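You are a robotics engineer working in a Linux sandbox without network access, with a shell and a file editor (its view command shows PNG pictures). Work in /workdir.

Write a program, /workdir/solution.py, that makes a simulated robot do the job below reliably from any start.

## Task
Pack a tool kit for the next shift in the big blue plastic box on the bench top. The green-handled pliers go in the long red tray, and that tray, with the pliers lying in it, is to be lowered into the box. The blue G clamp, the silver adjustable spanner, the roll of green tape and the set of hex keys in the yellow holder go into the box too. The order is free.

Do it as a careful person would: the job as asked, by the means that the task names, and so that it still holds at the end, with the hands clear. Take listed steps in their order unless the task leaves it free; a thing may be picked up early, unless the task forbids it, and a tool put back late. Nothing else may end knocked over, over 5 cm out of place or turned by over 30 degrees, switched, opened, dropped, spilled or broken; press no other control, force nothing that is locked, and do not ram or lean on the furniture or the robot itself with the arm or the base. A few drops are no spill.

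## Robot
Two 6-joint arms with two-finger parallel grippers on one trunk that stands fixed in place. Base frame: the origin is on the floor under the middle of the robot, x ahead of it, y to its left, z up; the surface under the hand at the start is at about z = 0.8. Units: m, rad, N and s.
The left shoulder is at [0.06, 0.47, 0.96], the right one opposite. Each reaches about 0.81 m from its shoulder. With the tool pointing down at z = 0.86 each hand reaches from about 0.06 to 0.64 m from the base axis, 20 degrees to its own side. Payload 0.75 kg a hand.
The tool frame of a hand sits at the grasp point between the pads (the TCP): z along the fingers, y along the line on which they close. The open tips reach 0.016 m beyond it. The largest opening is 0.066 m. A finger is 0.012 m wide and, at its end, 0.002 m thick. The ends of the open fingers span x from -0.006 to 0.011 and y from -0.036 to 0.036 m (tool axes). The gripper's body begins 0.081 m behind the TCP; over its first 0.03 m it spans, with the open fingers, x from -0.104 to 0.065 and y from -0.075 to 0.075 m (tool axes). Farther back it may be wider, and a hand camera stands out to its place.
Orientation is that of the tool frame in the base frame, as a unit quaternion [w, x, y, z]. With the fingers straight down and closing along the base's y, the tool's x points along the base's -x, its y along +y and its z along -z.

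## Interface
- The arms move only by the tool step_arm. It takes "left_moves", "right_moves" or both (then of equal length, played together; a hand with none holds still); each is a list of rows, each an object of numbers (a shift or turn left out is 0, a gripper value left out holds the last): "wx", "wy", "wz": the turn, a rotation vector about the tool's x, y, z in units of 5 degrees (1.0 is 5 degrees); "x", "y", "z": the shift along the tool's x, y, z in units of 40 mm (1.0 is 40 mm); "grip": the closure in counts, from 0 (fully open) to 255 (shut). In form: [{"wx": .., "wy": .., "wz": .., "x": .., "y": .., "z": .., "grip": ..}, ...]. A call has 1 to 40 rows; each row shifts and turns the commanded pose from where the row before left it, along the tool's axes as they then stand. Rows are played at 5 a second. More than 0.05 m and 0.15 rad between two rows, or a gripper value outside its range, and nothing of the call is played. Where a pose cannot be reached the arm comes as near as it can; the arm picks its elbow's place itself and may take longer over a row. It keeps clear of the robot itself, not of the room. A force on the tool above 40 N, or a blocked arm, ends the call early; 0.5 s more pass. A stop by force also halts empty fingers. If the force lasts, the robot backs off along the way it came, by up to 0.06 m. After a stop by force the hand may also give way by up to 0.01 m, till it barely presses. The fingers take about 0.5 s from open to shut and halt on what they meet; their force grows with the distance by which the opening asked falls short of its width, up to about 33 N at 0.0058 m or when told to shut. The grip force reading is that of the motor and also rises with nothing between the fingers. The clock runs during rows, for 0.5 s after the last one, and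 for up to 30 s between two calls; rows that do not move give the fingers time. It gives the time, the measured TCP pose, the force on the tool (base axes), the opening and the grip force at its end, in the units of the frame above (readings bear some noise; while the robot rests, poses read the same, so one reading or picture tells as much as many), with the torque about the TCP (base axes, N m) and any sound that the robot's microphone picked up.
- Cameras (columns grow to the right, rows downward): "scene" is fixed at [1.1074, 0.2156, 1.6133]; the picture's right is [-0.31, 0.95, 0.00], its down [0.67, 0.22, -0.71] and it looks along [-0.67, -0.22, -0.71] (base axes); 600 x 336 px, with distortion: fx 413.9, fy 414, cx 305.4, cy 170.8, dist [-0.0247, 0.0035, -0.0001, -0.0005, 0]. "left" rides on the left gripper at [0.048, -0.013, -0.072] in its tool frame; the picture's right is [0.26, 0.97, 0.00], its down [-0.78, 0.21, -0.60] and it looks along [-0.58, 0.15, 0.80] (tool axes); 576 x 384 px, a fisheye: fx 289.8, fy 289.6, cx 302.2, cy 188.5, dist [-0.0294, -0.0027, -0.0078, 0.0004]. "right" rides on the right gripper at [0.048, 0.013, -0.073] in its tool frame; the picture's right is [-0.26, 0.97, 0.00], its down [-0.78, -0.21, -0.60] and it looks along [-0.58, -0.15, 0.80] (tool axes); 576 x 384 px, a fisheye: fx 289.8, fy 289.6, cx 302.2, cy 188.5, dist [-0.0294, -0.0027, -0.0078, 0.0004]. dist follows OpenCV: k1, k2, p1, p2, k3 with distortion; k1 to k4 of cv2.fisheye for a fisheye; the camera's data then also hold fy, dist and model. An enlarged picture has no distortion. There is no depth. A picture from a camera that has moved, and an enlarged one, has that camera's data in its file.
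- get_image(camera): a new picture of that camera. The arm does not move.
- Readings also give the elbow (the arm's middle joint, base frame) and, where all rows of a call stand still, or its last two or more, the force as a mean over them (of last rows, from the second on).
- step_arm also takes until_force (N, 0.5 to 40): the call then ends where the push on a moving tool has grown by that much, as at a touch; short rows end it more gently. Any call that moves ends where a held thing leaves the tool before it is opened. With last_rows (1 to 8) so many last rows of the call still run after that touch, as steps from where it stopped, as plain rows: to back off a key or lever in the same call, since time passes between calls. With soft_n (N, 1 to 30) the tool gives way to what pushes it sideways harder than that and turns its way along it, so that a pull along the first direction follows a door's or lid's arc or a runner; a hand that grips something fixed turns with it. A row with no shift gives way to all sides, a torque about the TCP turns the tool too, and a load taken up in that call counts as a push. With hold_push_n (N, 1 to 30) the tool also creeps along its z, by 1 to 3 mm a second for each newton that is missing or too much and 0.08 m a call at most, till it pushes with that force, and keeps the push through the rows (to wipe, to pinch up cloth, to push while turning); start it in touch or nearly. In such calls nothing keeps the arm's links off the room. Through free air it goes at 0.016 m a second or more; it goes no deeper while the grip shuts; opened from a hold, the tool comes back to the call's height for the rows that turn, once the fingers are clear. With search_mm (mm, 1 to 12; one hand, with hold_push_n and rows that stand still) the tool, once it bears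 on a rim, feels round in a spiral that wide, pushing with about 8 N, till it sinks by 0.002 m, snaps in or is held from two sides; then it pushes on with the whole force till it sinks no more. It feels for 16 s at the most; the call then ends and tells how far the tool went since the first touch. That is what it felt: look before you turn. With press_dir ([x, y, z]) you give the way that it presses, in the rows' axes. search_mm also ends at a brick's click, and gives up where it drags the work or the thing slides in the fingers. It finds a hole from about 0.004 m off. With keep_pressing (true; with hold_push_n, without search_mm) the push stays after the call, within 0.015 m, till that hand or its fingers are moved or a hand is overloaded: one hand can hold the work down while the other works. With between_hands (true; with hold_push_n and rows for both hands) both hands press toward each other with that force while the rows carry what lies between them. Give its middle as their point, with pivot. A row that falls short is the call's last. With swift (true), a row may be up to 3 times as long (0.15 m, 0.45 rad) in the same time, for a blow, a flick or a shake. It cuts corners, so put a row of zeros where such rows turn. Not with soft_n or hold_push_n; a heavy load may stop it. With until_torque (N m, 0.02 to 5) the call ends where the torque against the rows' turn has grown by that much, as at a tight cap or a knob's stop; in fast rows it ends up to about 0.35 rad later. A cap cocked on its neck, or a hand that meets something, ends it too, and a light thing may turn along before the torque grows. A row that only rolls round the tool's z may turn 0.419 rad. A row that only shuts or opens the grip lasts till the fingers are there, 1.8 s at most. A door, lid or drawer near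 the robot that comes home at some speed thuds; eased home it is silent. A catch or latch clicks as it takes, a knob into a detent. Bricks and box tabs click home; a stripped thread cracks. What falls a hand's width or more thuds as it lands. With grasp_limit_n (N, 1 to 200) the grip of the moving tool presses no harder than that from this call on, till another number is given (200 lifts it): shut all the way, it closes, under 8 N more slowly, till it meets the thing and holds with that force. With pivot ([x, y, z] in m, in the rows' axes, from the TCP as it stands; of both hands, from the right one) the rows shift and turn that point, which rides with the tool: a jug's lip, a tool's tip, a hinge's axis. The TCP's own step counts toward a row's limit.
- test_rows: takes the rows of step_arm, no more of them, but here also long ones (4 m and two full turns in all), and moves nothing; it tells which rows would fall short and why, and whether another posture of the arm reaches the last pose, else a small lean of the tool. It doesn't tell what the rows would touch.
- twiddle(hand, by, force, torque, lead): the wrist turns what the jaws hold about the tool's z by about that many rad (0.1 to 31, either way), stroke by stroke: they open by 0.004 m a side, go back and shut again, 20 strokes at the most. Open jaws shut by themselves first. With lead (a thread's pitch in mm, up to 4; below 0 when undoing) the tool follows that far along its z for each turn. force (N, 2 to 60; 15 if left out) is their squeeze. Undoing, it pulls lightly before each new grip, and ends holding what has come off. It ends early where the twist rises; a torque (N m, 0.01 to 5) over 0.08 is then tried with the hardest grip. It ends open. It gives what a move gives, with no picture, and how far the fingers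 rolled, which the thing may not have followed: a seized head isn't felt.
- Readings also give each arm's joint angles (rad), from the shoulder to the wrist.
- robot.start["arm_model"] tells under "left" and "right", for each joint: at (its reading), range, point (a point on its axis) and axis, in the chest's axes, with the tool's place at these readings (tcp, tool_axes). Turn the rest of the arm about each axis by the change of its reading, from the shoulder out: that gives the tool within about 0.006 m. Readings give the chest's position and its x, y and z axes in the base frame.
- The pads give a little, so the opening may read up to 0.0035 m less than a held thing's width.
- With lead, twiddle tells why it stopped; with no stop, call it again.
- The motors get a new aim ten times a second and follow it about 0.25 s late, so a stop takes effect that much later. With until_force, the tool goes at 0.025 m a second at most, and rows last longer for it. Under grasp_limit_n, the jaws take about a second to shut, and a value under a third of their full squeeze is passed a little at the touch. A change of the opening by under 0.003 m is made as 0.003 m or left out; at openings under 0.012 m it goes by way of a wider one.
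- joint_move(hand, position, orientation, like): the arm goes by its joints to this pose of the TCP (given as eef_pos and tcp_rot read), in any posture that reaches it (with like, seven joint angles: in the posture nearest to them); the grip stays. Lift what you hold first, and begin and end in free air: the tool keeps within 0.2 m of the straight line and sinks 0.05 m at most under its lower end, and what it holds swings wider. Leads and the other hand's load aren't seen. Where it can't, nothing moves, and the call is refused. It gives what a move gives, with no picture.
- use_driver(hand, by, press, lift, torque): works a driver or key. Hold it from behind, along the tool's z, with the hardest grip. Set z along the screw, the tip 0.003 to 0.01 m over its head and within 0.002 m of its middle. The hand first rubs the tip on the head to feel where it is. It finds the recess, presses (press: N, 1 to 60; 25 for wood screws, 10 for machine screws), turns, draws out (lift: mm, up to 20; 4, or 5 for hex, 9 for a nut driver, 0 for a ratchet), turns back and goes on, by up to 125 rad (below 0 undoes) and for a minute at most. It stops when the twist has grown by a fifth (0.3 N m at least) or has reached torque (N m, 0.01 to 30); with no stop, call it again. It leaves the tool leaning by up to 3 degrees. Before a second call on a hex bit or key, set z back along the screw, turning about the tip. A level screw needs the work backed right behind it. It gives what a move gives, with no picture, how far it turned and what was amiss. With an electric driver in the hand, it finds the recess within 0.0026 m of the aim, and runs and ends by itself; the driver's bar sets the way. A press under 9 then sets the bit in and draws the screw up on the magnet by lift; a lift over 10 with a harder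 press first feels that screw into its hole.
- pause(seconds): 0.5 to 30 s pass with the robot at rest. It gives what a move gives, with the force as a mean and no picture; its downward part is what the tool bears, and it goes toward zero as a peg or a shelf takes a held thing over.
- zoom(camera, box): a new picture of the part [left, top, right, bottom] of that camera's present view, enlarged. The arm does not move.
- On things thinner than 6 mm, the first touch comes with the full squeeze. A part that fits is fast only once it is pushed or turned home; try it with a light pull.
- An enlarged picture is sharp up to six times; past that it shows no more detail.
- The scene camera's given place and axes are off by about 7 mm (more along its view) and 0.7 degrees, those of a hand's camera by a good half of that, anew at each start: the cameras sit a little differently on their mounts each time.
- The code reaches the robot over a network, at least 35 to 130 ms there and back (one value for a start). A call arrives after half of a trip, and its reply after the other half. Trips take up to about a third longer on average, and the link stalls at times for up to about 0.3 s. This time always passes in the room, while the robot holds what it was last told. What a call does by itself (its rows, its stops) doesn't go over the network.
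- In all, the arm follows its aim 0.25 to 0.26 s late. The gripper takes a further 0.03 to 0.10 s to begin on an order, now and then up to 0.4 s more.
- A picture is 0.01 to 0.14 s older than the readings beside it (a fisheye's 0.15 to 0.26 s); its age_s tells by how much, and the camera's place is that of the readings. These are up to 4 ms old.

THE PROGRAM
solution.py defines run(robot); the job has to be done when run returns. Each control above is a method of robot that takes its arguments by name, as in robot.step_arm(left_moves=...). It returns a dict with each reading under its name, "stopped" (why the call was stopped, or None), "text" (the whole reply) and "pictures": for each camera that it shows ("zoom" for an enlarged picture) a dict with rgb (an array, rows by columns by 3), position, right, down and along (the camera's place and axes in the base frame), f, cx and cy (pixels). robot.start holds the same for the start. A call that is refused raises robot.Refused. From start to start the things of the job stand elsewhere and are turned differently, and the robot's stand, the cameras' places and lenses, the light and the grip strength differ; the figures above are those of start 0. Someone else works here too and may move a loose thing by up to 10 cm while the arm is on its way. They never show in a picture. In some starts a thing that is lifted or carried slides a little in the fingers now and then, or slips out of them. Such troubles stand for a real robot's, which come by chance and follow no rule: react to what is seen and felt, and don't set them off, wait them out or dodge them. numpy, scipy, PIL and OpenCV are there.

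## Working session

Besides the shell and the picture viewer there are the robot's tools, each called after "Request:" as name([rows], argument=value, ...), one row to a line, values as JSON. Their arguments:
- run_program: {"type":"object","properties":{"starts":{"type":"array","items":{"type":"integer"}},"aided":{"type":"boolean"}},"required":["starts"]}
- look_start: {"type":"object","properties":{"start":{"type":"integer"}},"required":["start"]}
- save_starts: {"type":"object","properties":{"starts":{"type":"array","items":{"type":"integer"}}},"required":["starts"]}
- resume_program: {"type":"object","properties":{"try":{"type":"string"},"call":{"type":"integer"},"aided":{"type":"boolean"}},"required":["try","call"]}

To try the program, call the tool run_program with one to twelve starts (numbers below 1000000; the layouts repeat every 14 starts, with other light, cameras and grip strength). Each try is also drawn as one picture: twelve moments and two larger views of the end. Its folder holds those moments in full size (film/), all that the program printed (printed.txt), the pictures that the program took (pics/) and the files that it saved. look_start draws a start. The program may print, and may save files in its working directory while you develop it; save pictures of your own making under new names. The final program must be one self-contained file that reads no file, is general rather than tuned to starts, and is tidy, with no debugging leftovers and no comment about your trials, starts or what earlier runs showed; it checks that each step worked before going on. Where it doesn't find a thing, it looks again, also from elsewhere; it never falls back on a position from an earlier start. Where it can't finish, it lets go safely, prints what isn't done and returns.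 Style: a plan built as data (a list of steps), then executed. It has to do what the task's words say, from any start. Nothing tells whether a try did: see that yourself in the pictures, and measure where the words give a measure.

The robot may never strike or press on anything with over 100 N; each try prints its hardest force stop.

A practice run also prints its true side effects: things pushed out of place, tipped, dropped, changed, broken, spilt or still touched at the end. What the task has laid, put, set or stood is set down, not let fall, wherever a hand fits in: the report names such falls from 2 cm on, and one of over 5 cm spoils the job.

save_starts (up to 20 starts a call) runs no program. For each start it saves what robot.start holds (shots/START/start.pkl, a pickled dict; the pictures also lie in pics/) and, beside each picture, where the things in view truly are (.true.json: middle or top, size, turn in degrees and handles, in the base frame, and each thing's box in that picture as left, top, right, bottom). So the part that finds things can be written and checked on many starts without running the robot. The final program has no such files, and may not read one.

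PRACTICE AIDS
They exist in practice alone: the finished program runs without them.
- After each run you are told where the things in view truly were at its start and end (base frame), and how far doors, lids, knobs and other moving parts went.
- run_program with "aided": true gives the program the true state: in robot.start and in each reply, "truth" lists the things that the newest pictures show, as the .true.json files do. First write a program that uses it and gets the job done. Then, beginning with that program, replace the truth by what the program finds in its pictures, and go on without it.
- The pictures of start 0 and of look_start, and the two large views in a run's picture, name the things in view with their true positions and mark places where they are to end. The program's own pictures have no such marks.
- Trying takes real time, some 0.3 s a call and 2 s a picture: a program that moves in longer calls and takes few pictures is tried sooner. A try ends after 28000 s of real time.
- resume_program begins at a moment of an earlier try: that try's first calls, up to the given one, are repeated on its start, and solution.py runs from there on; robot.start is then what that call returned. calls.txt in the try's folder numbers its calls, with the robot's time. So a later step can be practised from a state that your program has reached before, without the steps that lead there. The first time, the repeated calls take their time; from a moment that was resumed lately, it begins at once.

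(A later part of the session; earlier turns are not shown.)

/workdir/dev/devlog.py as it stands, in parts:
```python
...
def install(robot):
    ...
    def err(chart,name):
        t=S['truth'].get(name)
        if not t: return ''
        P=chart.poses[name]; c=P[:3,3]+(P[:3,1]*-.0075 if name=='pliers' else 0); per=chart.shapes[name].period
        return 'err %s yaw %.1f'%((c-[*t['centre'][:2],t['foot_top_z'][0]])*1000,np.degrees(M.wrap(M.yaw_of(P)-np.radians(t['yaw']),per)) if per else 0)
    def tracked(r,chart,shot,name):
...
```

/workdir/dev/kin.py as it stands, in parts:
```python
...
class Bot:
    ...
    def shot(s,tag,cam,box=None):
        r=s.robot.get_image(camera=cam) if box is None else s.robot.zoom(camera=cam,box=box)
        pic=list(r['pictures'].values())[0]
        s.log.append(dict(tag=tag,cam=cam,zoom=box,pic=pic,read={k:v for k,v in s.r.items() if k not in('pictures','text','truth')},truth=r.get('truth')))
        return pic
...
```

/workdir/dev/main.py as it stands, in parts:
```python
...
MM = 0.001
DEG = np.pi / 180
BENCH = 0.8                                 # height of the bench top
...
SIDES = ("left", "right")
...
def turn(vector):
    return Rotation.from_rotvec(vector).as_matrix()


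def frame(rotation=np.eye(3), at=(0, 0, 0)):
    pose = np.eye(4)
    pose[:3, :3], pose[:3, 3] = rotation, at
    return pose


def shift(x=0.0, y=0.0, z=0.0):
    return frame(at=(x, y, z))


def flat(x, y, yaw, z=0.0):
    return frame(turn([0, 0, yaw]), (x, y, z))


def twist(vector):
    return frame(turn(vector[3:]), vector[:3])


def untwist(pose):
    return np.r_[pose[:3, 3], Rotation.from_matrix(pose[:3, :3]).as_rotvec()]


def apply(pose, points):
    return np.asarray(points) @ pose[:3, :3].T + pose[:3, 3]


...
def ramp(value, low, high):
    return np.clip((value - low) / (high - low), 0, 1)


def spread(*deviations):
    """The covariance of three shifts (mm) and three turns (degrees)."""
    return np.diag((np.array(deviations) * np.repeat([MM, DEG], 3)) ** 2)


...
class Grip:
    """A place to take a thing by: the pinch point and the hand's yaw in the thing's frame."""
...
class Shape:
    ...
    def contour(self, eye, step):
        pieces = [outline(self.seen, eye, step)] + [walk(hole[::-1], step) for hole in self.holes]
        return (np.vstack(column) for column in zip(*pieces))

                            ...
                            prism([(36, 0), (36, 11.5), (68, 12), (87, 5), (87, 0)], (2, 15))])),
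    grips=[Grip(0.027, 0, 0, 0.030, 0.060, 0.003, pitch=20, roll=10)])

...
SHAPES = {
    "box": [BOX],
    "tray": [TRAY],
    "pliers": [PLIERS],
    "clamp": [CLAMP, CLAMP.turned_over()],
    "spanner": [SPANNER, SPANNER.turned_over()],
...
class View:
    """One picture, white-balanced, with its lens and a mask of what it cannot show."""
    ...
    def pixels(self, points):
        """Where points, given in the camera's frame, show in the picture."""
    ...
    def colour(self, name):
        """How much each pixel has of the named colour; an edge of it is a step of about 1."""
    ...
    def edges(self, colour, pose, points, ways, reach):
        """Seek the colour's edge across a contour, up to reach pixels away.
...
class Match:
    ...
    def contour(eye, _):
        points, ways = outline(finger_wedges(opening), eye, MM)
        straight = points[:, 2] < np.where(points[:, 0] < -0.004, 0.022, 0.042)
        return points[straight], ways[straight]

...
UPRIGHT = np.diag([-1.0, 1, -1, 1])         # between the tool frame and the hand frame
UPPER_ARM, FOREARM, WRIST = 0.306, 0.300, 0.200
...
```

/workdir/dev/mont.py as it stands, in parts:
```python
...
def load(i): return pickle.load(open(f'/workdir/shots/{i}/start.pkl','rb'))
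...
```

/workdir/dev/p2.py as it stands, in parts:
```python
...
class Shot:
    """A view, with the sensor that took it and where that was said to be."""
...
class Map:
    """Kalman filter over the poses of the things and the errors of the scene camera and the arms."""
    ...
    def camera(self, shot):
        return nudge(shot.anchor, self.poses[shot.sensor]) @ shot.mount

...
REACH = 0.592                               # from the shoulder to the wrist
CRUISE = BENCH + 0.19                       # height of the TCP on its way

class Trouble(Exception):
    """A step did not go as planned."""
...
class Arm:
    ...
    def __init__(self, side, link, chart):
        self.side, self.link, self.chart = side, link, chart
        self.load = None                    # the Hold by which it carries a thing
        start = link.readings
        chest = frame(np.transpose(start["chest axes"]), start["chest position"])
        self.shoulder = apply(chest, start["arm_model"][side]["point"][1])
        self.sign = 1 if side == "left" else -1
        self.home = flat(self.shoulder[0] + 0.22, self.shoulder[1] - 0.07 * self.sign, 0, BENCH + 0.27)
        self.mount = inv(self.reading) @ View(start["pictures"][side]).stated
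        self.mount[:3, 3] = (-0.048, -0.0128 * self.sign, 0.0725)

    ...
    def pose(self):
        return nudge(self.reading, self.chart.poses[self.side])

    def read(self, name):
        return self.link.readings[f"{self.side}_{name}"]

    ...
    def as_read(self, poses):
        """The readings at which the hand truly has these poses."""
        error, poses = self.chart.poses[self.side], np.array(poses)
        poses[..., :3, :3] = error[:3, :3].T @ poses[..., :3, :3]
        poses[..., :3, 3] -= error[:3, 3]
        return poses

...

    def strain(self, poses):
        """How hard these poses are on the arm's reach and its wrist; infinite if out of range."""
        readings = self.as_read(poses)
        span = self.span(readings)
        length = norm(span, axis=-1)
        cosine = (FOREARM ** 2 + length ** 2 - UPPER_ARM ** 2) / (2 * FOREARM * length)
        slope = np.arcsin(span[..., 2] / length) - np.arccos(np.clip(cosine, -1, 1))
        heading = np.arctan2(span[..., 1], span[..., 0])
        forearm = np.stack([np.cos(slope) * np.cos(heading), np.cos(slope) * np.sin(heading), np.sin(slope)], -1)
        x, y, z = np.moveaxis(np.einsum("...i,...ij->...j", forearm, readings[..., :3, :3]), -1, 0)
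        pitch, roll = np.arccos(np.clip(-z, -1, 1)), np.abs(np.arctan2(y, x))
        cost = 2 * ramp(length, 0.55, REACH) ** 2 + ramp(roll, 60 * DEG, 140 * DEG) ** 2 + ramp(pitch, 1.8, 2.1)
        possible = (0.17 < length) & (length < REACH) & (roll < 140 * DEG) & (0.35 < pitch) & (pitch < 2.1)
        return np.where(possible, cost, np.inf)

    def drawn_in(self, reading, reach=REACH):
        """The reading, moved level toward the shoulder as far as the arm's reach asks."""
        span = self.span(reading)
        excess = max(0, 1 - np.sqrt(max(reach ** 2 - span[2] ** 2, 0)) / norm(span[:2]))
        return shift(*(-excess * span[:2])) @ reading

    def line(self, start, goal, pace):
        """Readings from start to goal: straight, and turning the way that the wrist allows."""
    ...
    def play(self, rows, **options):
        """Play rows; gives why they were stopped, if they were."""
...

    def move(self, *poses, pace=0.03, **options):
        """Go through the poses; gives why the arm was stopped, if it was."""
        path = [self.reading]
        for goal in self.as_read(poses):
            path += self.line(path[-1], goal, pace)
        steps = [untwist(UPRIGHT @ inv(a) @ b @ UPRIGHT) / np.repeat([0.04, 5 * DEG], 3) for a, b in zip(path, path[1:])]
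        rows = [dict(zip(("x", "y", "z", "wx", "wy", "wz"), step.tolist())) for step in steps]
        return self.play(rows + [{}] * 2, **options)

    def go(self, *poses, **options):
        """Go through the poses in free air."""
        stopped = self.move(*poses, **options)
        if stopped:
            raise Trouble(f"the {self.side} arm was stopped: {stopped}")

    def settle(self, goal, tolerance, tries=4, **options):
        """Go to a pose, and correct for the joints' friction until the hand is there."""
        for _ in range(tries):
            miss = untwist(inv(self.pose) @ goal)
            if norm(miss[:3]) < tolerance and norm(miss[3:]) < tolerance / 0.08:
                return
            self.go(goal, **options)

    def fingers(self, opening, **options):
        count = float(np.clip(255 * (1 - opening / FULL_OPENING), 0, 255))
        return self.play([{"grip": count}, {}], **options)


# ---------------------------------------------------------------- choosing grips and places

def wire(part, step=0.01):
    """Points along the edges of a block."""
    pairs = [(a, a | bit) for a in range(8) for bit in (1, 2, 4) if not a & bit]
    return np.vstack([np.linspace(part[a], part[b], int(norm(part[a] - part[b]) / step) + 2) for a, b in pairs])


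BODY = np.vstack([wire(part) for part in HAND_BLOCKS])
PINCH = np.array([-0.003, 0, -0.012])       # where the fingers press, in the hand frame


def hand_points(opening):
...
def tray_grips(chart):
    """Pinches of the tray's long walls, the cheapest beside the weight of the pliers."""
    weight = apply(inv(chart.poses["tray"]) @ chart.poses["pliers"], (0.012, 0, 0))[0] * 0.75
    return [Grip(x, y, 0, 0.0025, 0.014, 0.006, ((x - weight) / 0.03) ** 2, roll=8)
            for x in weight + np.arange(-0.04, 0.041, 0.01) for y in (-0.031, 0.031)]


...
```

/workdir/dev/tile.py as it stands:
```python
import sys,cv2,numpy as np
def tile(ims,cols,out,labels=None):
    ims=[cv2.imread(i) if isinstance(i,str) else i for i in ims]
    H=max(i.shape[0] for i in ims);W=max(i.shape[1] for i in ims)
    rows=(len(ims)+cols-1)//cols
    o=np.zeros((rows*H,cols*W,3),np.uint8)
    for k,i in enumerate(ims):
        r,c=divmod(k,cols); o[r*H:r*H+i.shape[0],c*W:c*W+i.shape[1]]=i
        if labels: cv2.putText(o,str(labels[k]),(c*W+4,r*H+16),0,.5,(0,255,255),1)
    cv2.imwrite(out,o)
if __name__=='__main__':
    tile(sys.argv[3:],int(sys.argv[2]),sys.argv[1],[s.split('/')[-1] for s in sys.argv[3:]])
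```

Request:
run_program(starts=[0,2,5], aided=true)

```text
start 0: the program ran to its end; ended at 162 s after 101 calls; force stops 0; side effects: none; picture: runs/007_start0/film.png
truly, at the start (base frame, m): pliers middle [0.38, 0.388, 0.808], turned 123.0 degrees; pin tray middle [0.538, 0.212, 0.812], turned -174.0 degrees; parts tote middle [0.44, -0.05, 0.86], turned -90.0 degrees; g clamp middle [0.415, -0.331, 0.813], turned 5.0 degrees; adjustable spanner middle [0.464, -0.45, 0.808], turned -170.0 degrees; insulating tape middle [0.66, -0.322, 0.809], turned 139.0 degrees; hex key set middle [0.601, 0.332, 0.814], turned -39.0 degrees
truly, at the end (base frame, m): pliers middle [0.38, 0.388, 0.808], turned 123.0 degrees; pin tray middle [0.538, 0.212, 0.812], turned -174.0 degrees; parts tote middle [0.44, -0.05, 0.86], turned -90.0 degrees; g clamp middle [0.415, -0.331, 0.813], turned 5.0 degrees; adjustable spanner middle [0.464, -0.45, 0.808], turned -170.0 degrees; insulating tape middle [0.66, -0.322, 0.809], turned 139.0 degrees; hex key set middle [0.601, 0.332, 0.814], turned -39.0 degrees; route card middle [0.675, 0.5, 0.801], turned -90.0 degrees; grease brush middle [0.575, 0.73, 0.807], turned -85.0 degrees; cleaning pad middle [0.73, 0.6, 0.816]; screw tray middle [0.775, 0.47, 0.817], turned -88.0 degrees; zinc screw middle [0.783, 0.46, 0.809], turned -12.0 degrees; zinc screw middle [0.807, 0.48, 0.809], turned 168.0 degrees; pre-inked stamp middle [0.75, 0.25, 0.834], turned -90.0 degrees; grease tin middle [0.76, 0.76, 0.825], turned -90.0 degrees
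truly, parts that move: emergency stop slides from 0 (shut) to 8 (open) mm: -0 at the start, -0 to -0 on the way, -0 at the end

start 2: the program ran to its end; ended at 160 s after 101 calls; force stops 0; side effects: none; picture: runs/007_start2/film.png
truly, at the start (base frame, m): pliers middle [0.349, 0.45, 0.808], turned 26.0 degrees; pin tray middle [0.456, 0.314, 0.812], turned 7.0 degrees; parts tote middle [0.48, 0.0, 0.86], turned -90.0 degrees; g clamp middle [0.453, -0.276, 0.813], turned -24.0 degrees; adjustable spanner middle [0.402, -0.443, 0.808], turned -26.0 degrees; insulating tape middle [0.622, -0.382, 0.809], turned -172.0 degrees; hex key set middle [0.664, 0.295, 0.814], turned 106.0 degrees
truly, at the end (base frame, m): pliers middle [0.349, 0.45, 0.808], turned 26.0 degrees; pin tray middle [0.456, 0.314, 0.812], turned 7.0 degrees; parts tote middle [0.48, 0.0, 0.86], turned -90.0 degrees; g clamp middle [0.453, -0.276, 0.813], turned -24.0 degrees; adjustable spanner middle [0.402, -0.443, 0.808], turned -26.0 degrees; insulating tape middle [0.622, -0.382, 0.809], turned -172.0 degrees; hex key set middle [0.664, 0.295, 0.814], turned 106.0 degrees; route card middle [0.675, 0.5, 0.801], turned -90.0 degrees; grease brush middle [0.575, 0.73, 0.807], turned -85.0 degrees; cleaning pad middle [0.73, 0.6, 0.816]; screw tray middle [0.775, 0.47, 0.817], turned -88.0 degrees; pre-inked stamp middle [0.79, 0.3, 0.834], turned -90.0 degrees; grease tin middle [0.76, 0.76, 0.825], turned -90.0 degrees
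truly, parts that move: emergency stop slides from 0 (shut) to 8 (open) mm: -0 at the start, -0 to -0 on the way, -0 at the end

start 5: the program ran to its end; ended at 165 s after 101 calls; force stops 0; side effects: none; picture: runs/007_start5/film.png
truly, at the start (base frame, m): pliers middle [0.443, 0.501, 0.808], turned -109.0 degrees; pin tray middle [0.377, 0.279, 0.812], turned -10.0 degrees; parts tote middle [0.44, 0.028, 0.86], turned -90.0 degrees; g clamp middle [0.33, -0.222, 0.813], turned 6.0 degrees; adjustable spanner middle [0.372, -0.429, 0.808], turned -20.0 degrees; insulating tape middle [0.637, -0.207, 0.809], turned -144.0 degrees; hex key set middle [0.584, 0.317, 0.814], turned -167.0 degrees
truly, at the end (base frame, m): pliers middle [0.443, 0.501, 0.808], turned -109.0 degrees; pin tray middle [0.377, 0.279, 0.812], turned -10.0 degrees; parts tote middle [0.44, 0.028, 0.86], turned -90.0 degrees; g clamp middle [0.33, -0.222, 0.813], turned 6.0 degrees; adjustable spanner middle [0.372, -0.429, 0.808], turned -20.0 degrees; insulating tape middle [0.637, -0.207, 0.809], turned -144.0 degrees; hex key set middle [0.584, 0.317, 0.814], turned -167.0 degrees; route card middle [0.675, 0.5, 0.801], turned -90.0 degrees; grease brush middle [0.575, 0.73, 0.807], turned -85.0 degrees; cleaning pad middle [0.73, 0.6, 0.816]; screw tray middle [0.775, 0.47, 0.817], turned -88.0 degrees; pre-inked stamp middle [0.75, 0.328, 0.834], turned -90.0 degrees; zinc screw middle [0.783, 0.46, 0.809], turned -12.0 degrees; zinc screw middle [0.807, 0.48, 0.809], turned 168.0 degrees; grease tin middle [0.76, 0.76, 0.825], turned -90.0 degrees; oil bottle cap middle [0.77, 0.168, 1.003], turned -90.0 degrees
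truly, parts that move: emergency stop slides from 0 (shut) to 8 (open) mm: -0 at the start, -0 to -0 on the way, -0 at the end
```

```bash
cd /workdir/dev; cat > j1.py <<'E'
from main import *
import pickle
import matplotlib; matplotlib.use('Agg')
E
python -c "import matplotlib" 2>&1; cat > j1.py <<'E'
from main import *
import pickle
np.set_printoptions(suppress=True,linewidth=200,precision=1)
def joints(H,sh):
    span=H[:3,3]+WRIST*H[:3,2]-sh; L=norm(span); el=np.arcsin(span[2]/L); h=np.arctan2(span[1],span[0])
    up=el+np.arccos(np.clip((UPPER_ARM**2+L*L-FOREARM**2)/(2*UPPER_ARM*L),-1,1)); sl=el-np.arccos(np.clip((FOREARM**2+L*L-UPPER_ARM**2)/(2*FOREARM*L),-1,1))
    A=turn([0,0,h])@turn([0,-sl,0])
    return np.r_[h,up,up-sl,Rotation.from_matrix(A.T@H[:3,:3]).as_euler('XYZ')]
def reading(r,s):
    w,*v=r[s+'_tcp_rot']; return frame(Rotation.from_quat([*v,w]).as_matrix(),r[s+'_eef_pos'])@UPRIGHT
if __name__=='__main__':
  D=[]
  for st in (0,2,5):
    L=pickle.load(open(f'../runs/007_start{st}/log.pkl','rb'))
    for s in SIDES:
        prev=None; rows=[]
        for e in L['log']:
            c=joints(e['paths'][s][-1],L['sh'][s]); q=joints(reading(e['r'],s),L['sh'][s]); J=np.array(e['r'][s+'_joint angles'])[[0,1,3,4,5,6]]
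            if prev is not None: rows.append((c,q,c-prev[0],q-prev[1],J))
            if prev is not None and st==0 and s=='left' and len(rows)<36: print(len(e['paths'][s]),'dc',(c-prev[0])*1000,'dq',(q-prev[1])*1000,'c-q',(c-q)*1000)
            prev=c,q
        c,q,dc,dq,J=[np.array(x) for x in zip(*rows)]
        print(st,s)
        for j in range(6):
            up=dq[:,j]>.03; dn=dq[:,j]<-.03; d=(c-q)[:,j]*1000
            print('  ',j,'up %.1f±%.1f dn %.1f±%.1f'%(d[up].mean(),d[up].std(),d[dn].mean(),d[dn].std()),'J-q sd %.1f'%(min((J[:,j]-q[:,j]).std(),(J[:,j]+q[:,j]).std())*1000),end=' |' if j%3<2 else '\n')
E
python j1.py
```

```text
Traceback (most recent call last):
  File "<string>", line 1, in <module>
    import matplotlib
ModuleNotFoundError: No module named 'matplotlib'
15 dc [ 757.6  842.6 1127.2   -0.6 -298.  -755.5] dq [ 776.7  835.8 1127.9  -17.7 -297.2 -775.7] c-q [-19.4   6.3  -2.2  16.3   2.9  18.8]
14 dc [  385.8  -580.6  -259.9     0.   -931.6 -1162.1] dq [  374.5  -569.4  -243.2   -16.5  -930.6 -1162.3] c-q [ -8.1  -4.9 -18.9  32.8   1.9  19. ]
1 dc [0. 0. 0. 0. 0. 0.] dq [-0.7 -0.6 -1.6  3.4  0.   2.7] c-q [ -7.4  -4.3 -17.3  29.4   1.9  16.3]
1 dc [0. 0. 0. 0. 0. 0.] dq [ 0.  -0.2 -1.6 -0.6 -0.5  1.6] c-q [ -7.4  -4.1 -15.7  30.    2.5  14.8]
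5 dc [   0.   -44.    80.2   -0.  -124.2    0. ] dq [   1.   -43.3   65.6   -6.6 -123.    -8.1] c-q [-8.4 -4.8 -1.2 36.6  1.2 22.8]
1 dc [0. 0. 0. 0. 0. 0.] dq [-0.9 -0.2  0.9  3.7  0.3  5.4] c-q [-7.5 -4.6 -2.1 33.   0.9 17.5]
4 dc [  0.   -6.6   8.8  -0.  -15.3  -0. ] dq [  0.9  -6.9   7.1  -4.6 -15.4  -6.4] c-q [-8.3 -4.3 -0.4 37.5  1.  23.8]
4 dc [  3.8 -14.1 -12.5  -4.2  -1.6  -6.7] dq [ -0.3 -12.7   0.8   1.2  -2.5  -0.2] c-q [ -4.3  -5.7 -13.7  32.1   2.   17.3]
4 dc [-0.6  8.4 -0.   0.7  8.4  1. ] dq [ 0.7 -1.  -2.5 -3.2  4.4 -4.8] c-q [ -5.5   3.7 -11.2  36.    5.9  23.2]
4 dc [  2.3   0.9  16.3  -2.7 -15.4  -4.2] dq [ 1.3 -0.2  3.  -5.3 -6.5 -5.2] c-q [-4.6  4.7  2.1 38.6 -3.1 24.1]
8 dc [ -5.5  55.4 -92.8   6.2 148.2   9.9] dq [  1.6  31.2 -70.9   4.4 140.3   5.7] c-q [-11.7  29.  -19.7  40.4   4.8  28.3]
1 dc [0. 0. 0. 0. 0. 0.] dq [-0.7  1.7 -0.4  2.8 -0.7  4.3] c-q [-11.   27.2 -19.3  37.6   5.5  24. ]
9 dc [-291.3 -217.4 -318.9   -0.   101.4  742.4] dq [-295.7 -177.7 -326.7   16.9  116.4  757.5] c-q [ -6.5 -12.5 -11.5  20.7  -9.4   8.9]
1 dc [0. 0. 0. 0. 0. 0.] dq [ 0.1  0.6  1.1 -1.  -2.9 -3.1] c-q [ -6.7 -13.1 -12.6  21.7  -6.5  12. ]
1 dc [0. 0. 0. 0. 0. 0.] dq [-0.2 -1.4 -2.8  0.2  1.4  0.4] c-q [ -6.4 -11.7  -9.8  21.5  -7.9  11.6]
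5 dc [   0.   -32.9   85.3    0.  -118.2    0. ] dq [   0.6  -29.4   77.6   -8.1 -121.7   -6.2] c-q [ -7.  -15.2  -2.2  29.6  -4.4  17.8]
1 dc [0. 0. 0. 0. 0. 0.] dq [-0.1  0.2  2.   0.  -1.8  0.1] c-q [ -6.9 -15.4  -4.2  29.6  -2.5  17.8]
4 dc [  0.   -5.1   9.2   0.  -14.3   0. ] dq [ -0.1  -8.3   7.6  -0.5 -15.9  -0.6] c-q [ -6.8 -12.2  -2.6  30.1  -0.9  18.4]
4 dc [-2.4 -4.6  3.5  2.3 -8.1  3.8] dq [-0.1 -2.2  6.2 -0.3 -8.4 -0.3] c-q [ -9.1 -14.6  -5.3  32.7  -0.6  22.5]
4 dc [ 2.   6.8  3.8 -1.9  2.9 -3.2] dq [ 0.8 -1.4  1.5 -1.9  3.6 -3.7] c-q [-7.9 -6.4 -3.  32.7 -1.2 23. ]
4 dc [ 11.2 -27.6 -10.6 -11.  -16.9 -18.1] dq [ 10.1 -23.3   0.3 -10.9 -16.8 -17.1] c-q [ -6.8 -10.8 -13.9  32.6  -1.3  21.9]
9 dc [-10.8  63.5 -91.1  10.6 154.6  17.5] dq [ -7.   22.5 -86.4  13.8 148.4  21.1] c-q [-10.6  30.2 -18.6  29.4   4.9  18.3]
1 dc [0. 0. 0. 0. 0. 0.] dq [-0.4  1.1 -1.7  0.5  0.8  0.6] c-q [-10.2  29.2 -17.   28.9   4.1  17.7]
7 dc [ 107.1   25.6  -41.7   -0.   329.1 -423.9] dq [ 104.9   25.2  -43.2    7.2  325.  -411. ] c-q [ -8.   29.5 -15.5  21.7   8.2   4.8]
1 dc [0. 0. 0. 0. 0. 0.] dq [ 1.   1.2  0.6 -3.  -0.8 -2. ] c-q [ -9.   28.2 -16.   24.7   9.    6.8]
1 dc [0. 0. 0. 0. 0. 0.] dq [-0.4  1.3 -1.6  2.3  2.5  1.2] c-q [ -8.6  26.9 -14.4  22.4   6.5   5.5]
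5 dc [   0.   -24.3   97.8   -0.  -122.1    0. ] dq [   0.3   -0.9   84.5   -1.7 -112.6   -5. ] c-q [-8.9  3.5 -1.1 24.1 -3.  10.6]
1 dc [0. 0. 0. 0. 0. 0.] dq [ 0.2  0.5  1.7 -0.1 -1.3 -0.2] c-q [-9.1  3.  -2.9 24.2 -1.8 10.8]
4 dc [  0.   -4.1  10.7   0.  -14.8   0. ] dq [  0.    0.3  16.   -0.3 -17.4   2.1] c-q [-9.1 -1.4 -8.2 24.4  0.9  8.8]
4 dc [ 18.6  -4.    9.   -7.8 -12.9 -22. ] dq [ 15.9  -0.7   0.2  -4.7  -7.5 -23.1] c-q [-6.3 -4.7  0.6 21.3 -4.6  9.8]
4 dc [-1.1 13.9 -2.4  0.5 16.3  1.5] dq [ 1.3  0.1  0.7 -2.4 10.4 -3.4] c-q [-8.7  9.1 -2.5 24.3  1.3 14.7]
4 dc [-21.4 -25.2  -8.    8.8 -17.2  25. ] dq [-18.5  -2.    2.4   8.5 -19.7  23.1] c-q [-11.5 -14.1 -12.9  24.7   3.8  16.7]
9 dc [   3.8   43.8 -107.    -1.6  150.8   -4.5] dq [  -0.5    1.3 -103.5    1.   148.5    1.6] c-q [ -7.2  28.4 -16.5  22.    6.1  10.5]
1 dc [0. 0. 0. 0. 0. 0.] dq [ 1.3  0.1 -2.8 -3.1  1.5 -2.2] c-q [ -8.5  28.2 -13.6  25.1   4.6  12.7]
16 dc [  45.   473.   579.6    0.   242.4 1381.8] dq [  46.6  479.8  569.6    7.1  235.9 1373.1] c-q [-10.   21.4  -3.6  18.1  11.1  21.5]
0 left
   0 up -9.5±4.1 dn -5.8±1.0 J-q sd 0.8 |   1 up 22.7±7.9 dn -8.0±4.2 J-q sd 1.0 |   2 up -2.4±6.0 dn -18.0±3.9 J-q sd 1.4
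   3 up nan±nan dn nan±nan J-q sd 1.8 |   4 up 6.9±5.5 dn 1.4±5.9 J-q sd 1.5 |   5 up 21.3±13.2 dn 12.8±12.9 J-q sd 1.9
0 right
   0 up 5.4±0.7 dn 4.8±3.2 J-q sd 0.8 |   1 up 23.9±9.6 dn -8.6±3.8 J-q sd 0.9 |   2 up 3.5±7.2 dn -11.8±8.0 J-q sd 1.2
   3 up -27.4±0.0 dn nan±nan J-q sd 1.5 |   4 up 3.7±4.6 dn -5.0±5.5 J-q sd 1.2 |   5 up -10.0±6.3 dn -12.9±4.4 J-q sd 1.6
2 left
   0 up -3.9±2.7 dn -5.1±0.9 J-q sd 0.7 |   1 up 25.4±8.8 dn -0.8±1.4 J-q sd 0.9 |   2 up 5.6±4.5 dn -9.6±5.2 J-q sd 1.3
   3 up nan±nan dn nan±nan J-q sd 1.6 |   4 up 1.6±3.7 dn -6.9±4.1 J-q sd 1.3 |   5 up 14.3±8.2 dn 8.6±9.0 J-q sd 1.7
2 right
   0 up 4.9±2.5 dn 6.1±4.9 J-q sd 0.8 |   1 up 25.5±9.0 dn -2.8±4.5 J-q sd 0.8 |   2 up 4.9±5.6 dn -8.7±6.0 J-q sd 1.3
   3 up -34.9±0.0 dn nan±nan J-q sd 1.5 |   4 up 1.3±5.7 dn -5.7±3.9 J-q sd 1.6 |   5 up -8.5±7.9 dn -17.0±4.8 J-q sd 1.8
5 left
   0 up -4.5±2.2 dn -4.2±3.5 J-q sd 0.7 |   1 up 26.2±10.5 dn -2.4±1.6 J-q sd 0.9 |   2 up 4.1±2.9 dn -8.6±2.8 J-q sd 1.3
   3 up nan±nan dn nan±nan J-q sd 1.4 |   4 up 2.7±3.4 dn -4.1±3.1 J-q sd 1.5 |   5 up 12.4±3.1 dn 5.1±6.5 J-q sd 1.6
5 right
   0 up 6.7±2.2 dn 4.4±2.3 J-q sd 0.7 |   1 up 27.2±11.1 dn -2.3±3.6 J-q sd 0.9 |   2 up 8.5±5.7 dn -4.9±5.9 J-q sd 1.2
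   3 up nan±nan dn nan±nan J-q sd 1.4 |   4 up -0.8±4.6 dn -8.4±4.6 J-q sd 1.4 |   5 up -9.6±6.9 dn -17.6±2.9 J-q sd 1.8/workdir/dev/j1.py:26: RuntimeWarning: Mean of empty slice.
  print('  ',j,'up %.1f±%.1f dn %.1f±%.1f'%(d[up].mean(),d[up].std(),d[dn].mean(),d[dn].std()),'J-q sd %.1f'%(min((J[:,j]-q[:,j]).std(),(J[:,j]+q[:,j]).std())*1000),end=' |' if j%3<2 else '\n')
numpy/_core/_methods.py:144: RuntimeWarning: invalid value encountered in scalar divide
  ret = ret.dtype.type(ret / rcount)
numpy/_core/_methods.py:222: RuntimeWarning: Degrees of freedom <= 0 for slice
  ret = _var(a, axis=axis, dtype=dtype, out=out, ddof=ddof,
numpy/_core/_methods.py:180: RuntimeWarning: invalid value encountered in divide
  arrmean = um.true_divide(arrmean, div, out=arrmean,
numpy/_core/_methods.py:214: RuntimeWarning: invalid value encountered in scalar divide
  ret = ret.dtype.type(ret / rcount)
```

```bash
cd /workdir/dev; cat > j2.py <<'E'
from j1 import *
from scipy.optimize import least_squares
def fk(q,sh):
    A=turn([0,0,q[0]]); U=A@turn([0,-q[1],0]); F=A@turn([0,q[2]-q[1],0]); R=F@Rotation.from_euler('XYZ',q[3:]).as_matrix()
    return frame(R,sh+UPPER_ARM*U[:,0]+FOREARM*F[:,0]-WRIST*R[:,2])
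def torques(q,sh,W):
    H=fk(q,sh); J=[]
    for j in range(6):
        G=fk(q+np.eye(6)[j]*1e-6,sh); J.append(np.r_[G[:3,3]-H[:3,3],Rotation.from_matrix(G[:3,:3]@H[:3,:3].T).as_rotvec()]/1e-6)
    return -np.array(J)@W
np.set_printoptions(precision=2)
for st in (0,2,5):
    L=pickle.load(open(f'../runs/007_start{st}/log.pkl','rb'))
    for s in SIDES:
        sh=L['sh'][s]; E=L['log'][1:]
        Q=np.array([joints(reading(e['r'],s),sh) for e in E])
        T=np.array([torques(q,sh,np.r_[e['r'].get(s+'_mean force',e['r'][s+'_contact_force']),e['r'][s+'_wrist_torque']]) for q,e in zip(Q,E)])
        H0=reading(L['start'],s)
        def res(p):
            X=H0@twist(p[:6])@inv(H0); C=np.array([joints(X@e['paths'][s][-1],sh) for e in E])
            return ((C-Q)-T*p[6:12]-p[12:18]).ravel()*1000
        r=least_squares(res,np.zeros(18)); R=res(r.x).reshape(-1,6)
        print(st,s,'off',r.x[:6]*1000,'1/K',r.x[6:12]*1000,'bias',r.x[12:]*1000,'sd',R.std(0))
        dq=np.diff(Q,axis=0); 
        for j in (0,1,2,4,5):
            out=f'    {j} '
            for sg in(1,-1):
                m=dq[:,j]*sg>.02; t=T[1:][m,j]
                g=(np.cos(Q[1:,1])*.306+np.cos(Q[1:,1]-Q[1:,2])*.3)[m]
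                if m.sum()>3:
                    k=np.polyfit(g-.4,t,1); out+='%+d: %.2f + %.2f*(r-.4) sd %.2f (raw %.2f) '%(sg,k[1],k[0],(t-np.polyval(k,g-.4)).std(),t.std())
            if j in(1,2) or st==0: print(out)
E
python j2.py; python - <<'E'
import pickle
L=pickle.load(open('/workdir/runs/007_start0/log.pkl','rb'))
print({k:v for k,v in L['log'][1]['r'].items() if 'right' not in k})
E
```

```text
0 left off [ -66.04  -27.7     6.67  -20.4    -0.59 -159.45] 1/K [ 4.42  3.49  1.53 -1.84 -0.13 16.01] bias [-158.98    4.26   -4.9    -3.32   -1.63   -3.12] sd [ 2.01 12.6   6.09  3.88  5.9   5.7 ]
    0 +1: 0.31 + -1.22*(r-.4) sd 0.09 (raw 0.11) 
    1 +1: 2.33 + 8.82*(r-.4) sd 2.26 (raw 2.31) -1: -0.62 + 20.09*(r-.4) sd 2.09 (raw 2.23) 
    2 +1: 3.65 + 0.63*(r-.4) sd 1.07 (raw 1.07) -1: -3.96 + -12.53*(r-.4) sd 1.50 (raw 1.64) 
    4 +1: -0.60 + -20.46*(r-.4) sd 1.52 (raw 1.97) -1: 0.84 + 7.94*(r-.4) sd 1.61 (raw 1.68) 
    5 +1: 0.01 + -0.37*(r-.4) sd 0.06 (raw 0.06) -1: 0.04 + -0.60*(r-.4) sd 0.04 (raw 0.05) 
0 right off [ -1.67   1.53   8.02  17.72 -13.88   7.27] 1/K [ 4.48  3.93  2.38  5.73 -1.52 33.68] bias [ 10.36  12.1  -17.02  -1.52   1.64  -4.18] sd [ 2.27 13.23  5.93  2.82  4.87  3.9 ]
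    0 -1: -0.43 + 1.13*(r-.4) sd 0.15 (raw 0.17) 
    1 +1: 2.40 + 9.67*(r-.4) sd 2.07 (raw 2.15) -1: -1.07 + 23.32*(r-.4) sd 1.70 (raw 1.94) 
    2 +1: 3.27 + 0.21*(r-.4) sd 1.18 (raw 1.18) -1: -3.13 + -12.39*(r-.4) sd 1.15 (raw 1.32) 
    4 +1: -0.20 + -20.45*(r-.4) sd 1.37 (raw 1.86) -1: 0.59 + 7.05*(r-.4) sd 1.60 (raw 1.66) 
    5 +1: -0.00 + 0.40*(r-.4) sd 0.04 (raw 0.05) -1: -0.04 + -0.41*(r-.4) sd 0.03 (raw 0.04) 
2 left off [ 26.73  19.26   9.16 -23.36 -14.09  82.69] 1/K [ 5.37  3.59  1.59  5.43 -0.73 18.61] bias [82.94 23.88  1.81 -6.98 -8.82 -1.9 ] sd [ 2.48 12.55  4.75  3.66  5.02  4.48]
    1 +1: 2.23 + 8.49*(r-.4) sd 2.44 (raw 2.49) -1: -0.96 + 26.64*(r-.4) sd 1.97 (raw 2.36) 
    2 +1: 3.72 + 1.54*(r-.4) sd 1.19 (raw 1.19) -1: -3.84 + -10.21*(r-.4) sd 1.24 (raw 1.36) 
2 right off [-14.07   7.07   2.6    6.65  -0.84  47.17] 1/K [ 5.74  3.07  1.85 -3.16 -0.98 32.59] bias [ 45.33   0.87 -14.66  -9.29   2.03   0.04] sd [ 2.31 12.06  5.65  3.92  5.72  6.83]
    1 +1: 2.16 + 11.54*(r-.4) sd 2.17 (raw 2.27) -1: -0.94 + 27.01*(r-.4) sd 1.78 (raw 2.19) 
    2 +1: 3.44 + 0.11*(r-.4) sd 1.11 (raw 1.11) -1: -3.62 + -10.96*(r-.4) sd 1.18 (raw 1.32) 
5 left off [-18.01  -7.17   2.54  -5.44  -9.62 -50.45] 1/K [ 6.57  4.25  1.54  1.64 -0.41 14.63] bias [-48.88  15.93  -1.88  10.57  -3.58  -0.14] sd [ 2.16 12.55  3.84  3.58  4.54  5.22]
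    1 +1: 2.31 + 9.24*(r-.4) sd 1.98 (raw 2.05) -1: -0.91 + 17.69*(r-.4) sd 1.54 (raw 1.73) 
    2 +1: 3.14 + 2.15*(r-.4) sd 1.39 (raw 1.39) -1: -2.91 + -11.83*(r-.4) sd 1.21 (raw 1.36) 
5 right off [  52.7   -35.39    8.36   11.94  -14.78 -136.58] 1/K [ 5.76  4.12  1.82  0.42 -0.35 41.47] bias [-136.19   14.19  -16.25   -7.35    1.41   -3.34] sd [ 2.04 12.59  4.95  4.33  4.78  5.76]
    1 +1: 2.44 + 8.95*(r-.4) sd 2.03 (raw 2.10) -1: -0.78 + 20.28*(r-.4) sd 1.61 (raw 1.80) 
    2 +1: 3.10 + -0.19*(r-.4) sd 1.22 (raw 1.22) -1: -3.04 + -10.16*(r-.4) sd 1.24 (raw 1.36) 
{'stopped': None, 't': 4.5, 'left_eef_pos': [0.2814, 0.4007, 1.0679], 'left_tcp_rot': [-0.005, 0.0, 1.0, -0.007], 'left_contact_force': [11.8, -4.7, 8.2], 'left_mean force': [11.41, -4.74, 7.7], 'left_wrist_torque': [0.24, 0.29, 0.04], 'left_width': 0.0659, 'left_gripper_force': 0.1, 'left_joint angles': [0.29, -0.415, 0.0, 1.957, 0.016, 1.607, 0.29], 'left_elbow': [-0.0039, 0.489, 1.2589], "left joints allow a turn about the tool's z of": [3.316, -2.618], 'chest position': [0.0001, -0.0002, 0.96], 'chest axes': [[1.0, 0.0, 0.0], [0.0, 1.0, 0.0], [0.0, 0.0, 1.0]]}
```

```bash
cd /workdir/dev; cat > j3.py <<'E'
from j1 import *
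from scipy.optimize import least_squares
np.set_printoptions(precision=2)
# play-operator model on increments: predict dq from dc
D=[]
for st in (0,2,5):
    L=pickle.load(open(f'../runs/007_start{st}/log.pkl','rb'))
    for s in SIDES:
        sh=L['sh'][s]; E=L['log']
        Q=np.array([joints(reading(e['r'],s),sh) for e in E])
        H0=reading(L['start'],s)
        def C(p):
            X=H0@twist(p[:6])@inv(H0); return np.array([joints(X@e['paths'][s][-1],sh) for e in E])
        dq=np.vstack([np.zeros(6),np.diff(Q,axis=0)])
        r1=np.cos(Q[:,1])*.306; r2=np.cos(Q[:,1]-Q[:,2])*.3
        def res(p):
            d=C(p)-Q; out=[]
            for j,(b0,b1,s0,s1) in enumerate(p[6:].reshape(6,4)):
                m=abs(dq[:,j])>.012; m[:2]=False; g=(r1+r2-.45) if j==1 else np.zeros(len(Q))
                out.append((d[:,j]-s0-s1*g-np.sign(dq[:,j])*(b0+b1*g))[m]*1000)
            res.parts=out
            return np.r_[np.concatenate(out),p[6:].reshape(6,4)[[0,3,5],2]*3000,p*1]
        r=least_squares(res,np.zeros(30)); res(r.x); P=r.x[6:].reshape(6,4)*1000
        print(st,s,'off',r.x[:6]*1000,'band',P[:,0],'b1 %.0f'%P[1,1],'sag',P[[1,2,4],2],'s1 %.0f'%P[1,3],'sd',np.array([x.std() for x in res.parts]))
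        if st==2 and s=='left':
            d=(C(r.x)-Q)*1000
            for i in range(len(Q)):
                if abs(dq[i,1])>.012 : print('      r %.2f %.2f dq %.0f d %.1f | elbow dq %.0f d %.1f | pitch %.0f %.1f'%(r1[i],r2[i],dq[i,1]*1000,d[i,1],dq[i,2]*1000,d[i,2],dq[i,4]*1000,d[i,4]))
E
python j3.py
```

```text
0 left off [ -2.7    2.75   7.18 -20.82  -9.28  -2.6 ] band [ 1.66 19.5   7.43  0.99  2.7   3.54] b1 26 sag [19.61 -0.87 -5.79] s1 63 sd [3.05 2.6  5.67 4.72 5.44 6.64]
0 right off [  1.4   -0.97   8.23  16.28 -10.94  -0.3 ] band [ 1.6  20.14  9.46 -0.27  4.94  2.08] b1 31 sag [ 16.37 -20.53   6.02] s1 57 sd [1.91 3.35 5.82 3.53 4.02 4.37]
2 left off [ -2.59   1.19   6.64 -17.6  -21.77  -0.03] band [ 2.85 20.22  7.02 -0.14  3.77  3.29] b1 44 sag [ 36.57   3.34 -13.87] s1 95 sd [2.56 2.27 4.42 4.09 3.66 4.36]
      r -0.07 0.30 dq 628 d 34.9 | elbow dq 816 d 17.5 | pitch -189 -20.2
      r 0.11 0.29 dq -566 d 12.0 | elbow dq -237 d -10.5 | pitch -933 -16.0
      r 0.12 0.28 dq -42 d 11.8 | elbow dq 68 d 5.7 | pitch -125 -16.9
      r 0.12 0.27 dq -16 d 13.5 | elbow dq 0 d -4.8 | pitch -1 -19.2
      r 0.12 0.28 dq 27 d 52.5 | elbow dq -79 d -5.2 | pitch 140 -10.1
      r 0.17 0.29 dq -182 d 20.3 | elbow dq -327 d 2.1 | pitch 111 -17.1
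      r 0.17 0.29 dq -32 d 18.1 | elbow dq 68 d 19.3 | pitch -106 -28.3
      r 0.18 0.28 dq -19 d 15.7 | elbow dq 2 d 7.2 | pitch -19 -22.3
      r 0.18 0.29 dq 22 d 58.9 | elbow dq -79 d -1.8 | pitch 146 -14.7
      r 0.17 0.30 dq 19 d 63.6 | elbow dq -49 d 7.4 | pitch 328 -10.6
      r 0.03 0.29 dq 491 d 36.4 | elbow dq 567 d 9.3 | pitch 244 -11.0
      r 0.03 0.29 dq 16 d 37.9 | elbow dq -111 d -3.4 | pitch 145 -12.1
      r 0.19 0.30 dq -571 d 19.7 | elbow dq -813 d 0.4 | pitch 219 -12.9
      r 0.19 0.30 dq -15 d 14.1 | elbow dq -20 d -10.6 | pitch 12 -4.0
      r 0.20 0.30 dq -26 d 20.4 | elbow dq -84 d 0.4 | pitch 35 -10.2
      r 0.17 0.30 dq 131 d 54.8 | elbow dq 242 d 10.7 | pitch -91 -13.9
      r 0.07 0.28 dq 355 d 44.1 | elbow dq 587 d 11.3 | pitch -855 -20.0
      r 0.08 0.27 dq -23 d 12.7 | elbow dq 74 d 13.5 | pitch -131 -19.8
      r 0.07 0.28 dq 40 d 45.1 | elbow dq -72 d -5.4 | pitch 141 -8.7
      r 0.11 0.30 dq -119 d 15.2 | elbow dq -320 d 0.5 | pitch 781 -10.8
      r 0.11 0.29 dq -27 d 12.6 | elbow dq 83 d 14.3 | pitch -113 -22.9
      r 0.12 0.29 dq -19 d 14.4 | elbow dq 1 d -1.5 | pitch -6 -19.6
      r 0.12 0.29 dq 16 d 49.4 | elbow dq -118 d -1.0 | pitch 141 -11.1
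2 right off [ 1.67 -1.53  4.33 14.27  3.76  2.72] band [ 1.2  17.2   7.66  1.37  3.79  4.65] b1 37 sag [  5.18 -12.4    1.54] s1 40 sd [2.35 2.63 5.39 0.97 4.5  4.08]
5 left off [ -1.5    1.4    4.05 -10.88  -7.34  -1.71] band [ 1.45 20.02  6.    0.71  3.06  3.77] b1 50 sag [23.08 -0.84 -3.4 ] s1 50 sd [2.69 1.45 3.03 2.39 3.48 4.01]
5 right off [  0.33  -1.67   9.82  13.07 -25.16   0.38] band [ 2.46 20.33  7.97 -0.14  4.16  4.33] b1 47 sag [ 28.43 -17.97  -0.25] s1 58 sd [2.36 2.3  3.95 3.94 3.11 4.99]
```

```bash
cd /workdir/dev; python - <<'E'
s=open('p2.py').read()
a=s.index('    def strain(self, poses):'); b=s.index('    def drawn_in(')
s=s[:a]+'''    def joints(self, readings):
        """Heading, rise of the upper arm, bend of the elbow, and the wrist's roll, pitch and turn."""
        span = self.span(readings)
        length = norm(span, axis=-1)
        bend = np.arccos(np.clip((length ** 2 - UPPER_ARM ** 2 - FOREARM ** 2) / (2 * UPPER_ARM * FOREARM), -1, 1))
        rise = np.arcsin(span[..., 2] / length) + np.arctan2(np.sin(bend), UPPER_ARM / FOREARM + np.cos(bend))
        heading = np.arctan2(span[..., 1], span[..., 0])
        x, y, z = np.moveaxis(readings[..., :3, :3], (-2, -1), (0, 1))
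        x, y = np.cos(heading) * x + np.sin(heading) * y, np.cos(heading) * y - np.sin(heading) * x
        x, z = np.cos(rise - bend) * x + np.sin(rise - bend) * z, np.cos(rise - bend) * z - np.sin(rise - bend) * x
        wrist = np.arctan2(-y[2], z[2]), np.arcsin(np.clip(x[2], -1, 1)), np.arctan2(-x[1], x[0])
        return np.stack([heading, rise, bend, *wrist], -1)

    def reading_at(self, joints):
        heading, rise, bend = joints[:3]
        upper_arm = frame(turn([0, 0, heading]) @ turn([0, -rise, 0]), self.shoulder) @ shift(x=UPPER_ARM)
        forearm = frame(turn([0, bend, 0])) @ shift(x=FOREARM)
        return upper_arm @ forearm @ frame(Rotation.from_euler("XYZ", joints[3:]).as_matrix()) @ shift(z=-WRIST)

    def friction(self, reading):
        """How far each joint's aim has to lead it before it moves; the shoulder's grows with its load."""
        return np.array([1.5, 2 + 36 * norm(self.span(reading)[:2]), 6, 0, 3, 3]) * 1e-3

    def strain(self, poses):
        """How hard these poses are on the arm's reach and its wrist; infinite if out of range."""
        readings = self.as_read(poses)
        length = norm(self.span(readings), axis=-1)
        *_, roll, pitch, yaw = np.moveaxis(self.joints(readings), -1, 0)
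        bent = np.arccos(-np.sin(pitch))
        turned = np.abs(yaw) + 0.5 * np.abs(roll)
        cost = 2 * ramp(length, 0.54, REACH) ** 2 + ramp(turned, 60 * DEG, 140 * DEG) ** 2 + ramp(bent, 1.8, 2.1)
        possible = (0.17 < length) & (length < REACH) & (turned < 140 * DEG) & (0.4 < bent) & (bent < 2.1)
        return np.where(possible, cost, np.inf)

'''+s[b:]
a=s.index('    def move(self, *poses'); b=s.index('    def fingers(self')
s=s[:a]+'''    def move(self, *poses, pace=0.03, **options):
        """Go through the poses, leading each joint by its friction; gives why the arm was stopped, if it was."""
        path = [self.reading]
        for goal in self.as_read(poses):
            path += self.line(path[-1], goal, pace)
        joints, lead = self.joints(np.array(path)), self.lead
        aims = [self.reading_at(joints[0] + lead)]
        for reading, before, after in zip(path[1:], joints, joints[1:]):
            lead = np.clip(lead + 12 * (after - before), -self.friction(reading), self.friction(reading))
            aims.append(self.reading_at(after + lead))
        rows = []
        for before, after in zip(aims, aims[1:]):
            step = untwist(UPRIGHT @ inv(before) @ after @ UPRIGHT)
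            parts = int(max(norm(step[:3]) / 0.045, norm(step[3:]) / 0.14)) + 1
            rows += [dict(zip(ROW_KEYS, (step / parts / ROW_UNITS).tolist()))] * parts
        stopped = self.play(rows + [{}] * 2, **options)
        reached, friction = self.joints(self.reading), self.friction(self.reading)
        self.lead = np.clip(lead + (joints[-1] - reached) * (np.abs(reached - joints[0]) < 0.02), -friction, friction)
        if stopped:
            self.lead = friction * [0, -1, 0, 0, 0, 0]
        return stopped

    def go(self, *poses, **options):
        """Go through the poses in free air."""
        stopped = self.move(*poses, **options)
        if stopped:
            raise Trouble(f"the {self.side} arm was stopped: {stopped}")

    def lower(self, goal, pace=0.03):
        """Go down to a pose, feeling for a touch once the joints are moving; gives how much is left."""
        self.go(shift(z=-0.004) @ self.pose)
        self.move(goal, pace=pace, until_force=10)
        return self.pose[2, 3] - goal[2, 3]

    def settle(self, goal, tolerance, tries=4):
        """Correct the hand's pose until it is at the goal."""
        for _ in range(tries):
            miss = untwist(inv(self.pose) @ goal)
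            if norm(miss[:3]) < tolerance and norm(miss[3:]) < tolerance / 0.12:
                return
            self.go(goal)

'''+s[b:]
s=s.replace('''CRUISE = BENCH + 0.19 ''','''ROW_KEYS, ROW_UNITS = ("x", "y", "z", "wx", "wy", "wz"), np.repeat([0.04, 5 * DEG], 3)
CRUISE = BENCH + 0.19 ''')
s=s.replace('''        self.load = None                    # the Hold by which it carries a thing
''','''        self.load = None                    # the Hold by which it carries a thing
        self.lead = np.zeros(6)             # of the joints' aims, against their friction
''')
s=s.replace("Grip(x, y, 0, 0.0025, 0.014, 0.006,","Grip(x, y, 0, 0.0025, 0.013, 0.007,")
open('p2.py','w').write(s)
s=open('p1.py').read()
s=s.replace("Grip(0.027, 0, 0, 0.030, 0.060, 0.003, pitch=20, roll=10)","Grip(0.029, 0, 0, 0.031, 0.060, 0.0035, pitch=20, roll=8)")
open('p1.py','w').write(s)
E
cat p1.py p2.py p3.py > main.py
cat > load.py <<'E'
from main import *
import pickle,glob
from tile import tile
np.set_printoptions(suppress=True,linewidth=200,precision=2)
def load(path):
    d=pickle.load(open(path,'rb')); v=View(d['pic'],d['white']); v.blind=np.unpackbits(d['blind'])[:v.blind.size].reshape(v.blind.shape).astype(np.float32)
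    c=Map(); 
    for k in d['poses']:
        if k in c.poses: c.poses[k]=d['poses'][k]
    n=min(len(c.covariance),len(d['cov'])); c.covariance[:n,:n]=d['cov'][:n,:n]; c.shapes={n:SHAPES[n][k] for n,k in d['shapes'].items()}
    return d,c,Shot(v,d['sensor'],d['anchor'],d['mount'])
def tpose(t,name):
    P=flat(*t['centre'][:2],t['yaw']*DEG,max(t['foot_top_z'][0],.8))
    return P@shift(y=.0075) if name=='pliers' else P
def crop(shot,shape,pose,scale=None,colour=False,size=300,draw=True):
    v=shot.view; eye=inv(pose)[:3,3]; pts,ways=shape.contour(eye,.003); uv=v.pixels(apply(pose,pts))
    d,found,inv_,_=v.edges(shape.colour,pose,pts,ways,3); slack=max(1.5,1.2*MM*v.f/norm(eye))
    lo,hi=uv.min(0),uv.max(0); c=(lo+hi)/2; k=size/((hi-lo).max()*1.3)
    A=np.array([[k,0,size/2-k*c[0]],[0,k,size/2-k*c[1]]])
    src=v.picture['rgb'][...,::-1] if not colour else cv2.cvtColor(cv2.normalize(v.colour(shape.colour),None,0,255,cv2.NORM_MINMAX).astype(np.uint8),cv2.COLOR_GRAY2BGR)
    im=cv2.warpAffine(np.ascontiguousarray(src),A,(size,size),flags=cv2.INTER_CUBIC)
    if draw:
      for u,f,i,dd in zip(uv,found,inv_,d):
        p=A@[*u,1]; cv2.circle(im,(int(p[0]),int(p[1])),1,(255,255,0) if not i else (0,255,0) if f and abs(dd)<slack else (0,255,255) if f else (0,0,255),-1)
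    return im
E
grep "track \(tape\|spanner\|clamp\)" ../runs/006_start0/log.txt | awk '{print $3,$4,$6,$7,$8}' | tr '\n' ';' | cut -c1-2500
```

```text
v7 scene clamp 0.78/0.97 ok;v9 scene clamp 0.81/0.98 ok;v11 right clamp 0.87/0.66 ok;v7 scene spanner 0.49/1.00 FAIL;v9 scene spanner 0.50/1.00 FAIL;v11 right spanner 0.55/1.00 FAIL;v7 scene tape 0.70/1.00 FAIL;v9 scene tape 0.68/1.00 FAIL;v11 right tape 0.70/1.00 FAIL;v50 right spanner 0.65/0.27 FAIL;v50 right tape 1.00/1.00 ok;v51 right tape 1.00/0.56 ok;v52 right clamp 0.94/0.96 ok;v52 right spanner 0.32/0.56 FAIL;v52 right tape 0.74/1.00 ok;v53 right clamp 0.96/0.74 ok;v53 right spanner 0.28/0.72 FAIL;v53 right tape 0.71/1.00 FAIL;v54 right clamp 0.94/0.47 ok;v54 right spanner 0.65/0.54 FAIL;v54 right tape 0.82/1.00 ok;v56 right tape 0.70/0.78 FAIL;v58 right clamp 0.08/1.00 FAIL;v58 right tape 0.74/1.00 ok;v76 left clamp 0.00/0.13 FAIL;v94 left clamp 0.14/1.00 FAIL;v95 right spanner 0.73/1.00 ok;v95 right tape 0.13/0.59 FAIL;v96 right spanner 0.79/0.83 ok;v96 right tape 0.11/0.42 FAIL;v97 right spanner 0.88/0.71 ok;v97 right tape 0.88/0.14 FAIL;
```

```bash
cd /workdir/dev; cat > v4.py <<'E'
from load import *
import sys
run=sys.argv[1]; ims=[];lab=[]
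for a in sys.argv[2:]:
    n,name=a.split(':'); name=name.replace('_',' ')
    d,c,shot=load(f'../runs/{run}/shots/{int(n):03d}.pkl'); sh=SHAPES[name][0]
    t=d['truth'][name]; P=tpose(t,name)
    m=fit(shot.view,sh.colour,sh.contour,inv(c.camera(shot))@P,spread(4,4,3,2,2,2),11)
    ims.append(crop(shot,sh,m.pose)); lab.append('%s %.2f'%(a,m.support))
tile(ims,6,'t.png',lab)
E
python v4.py 006_start0 7:tape 11:tape 50:tape 53:tape 56:tape 58:tape 7:spanner 11:spanner 52:spanner 95:spanner 96:spanner 97:spanner 7:clamp 52:clamp 58:clamp 94:clamp 58:hex_keys 49:hex_keys
```

```text
(no output)
```

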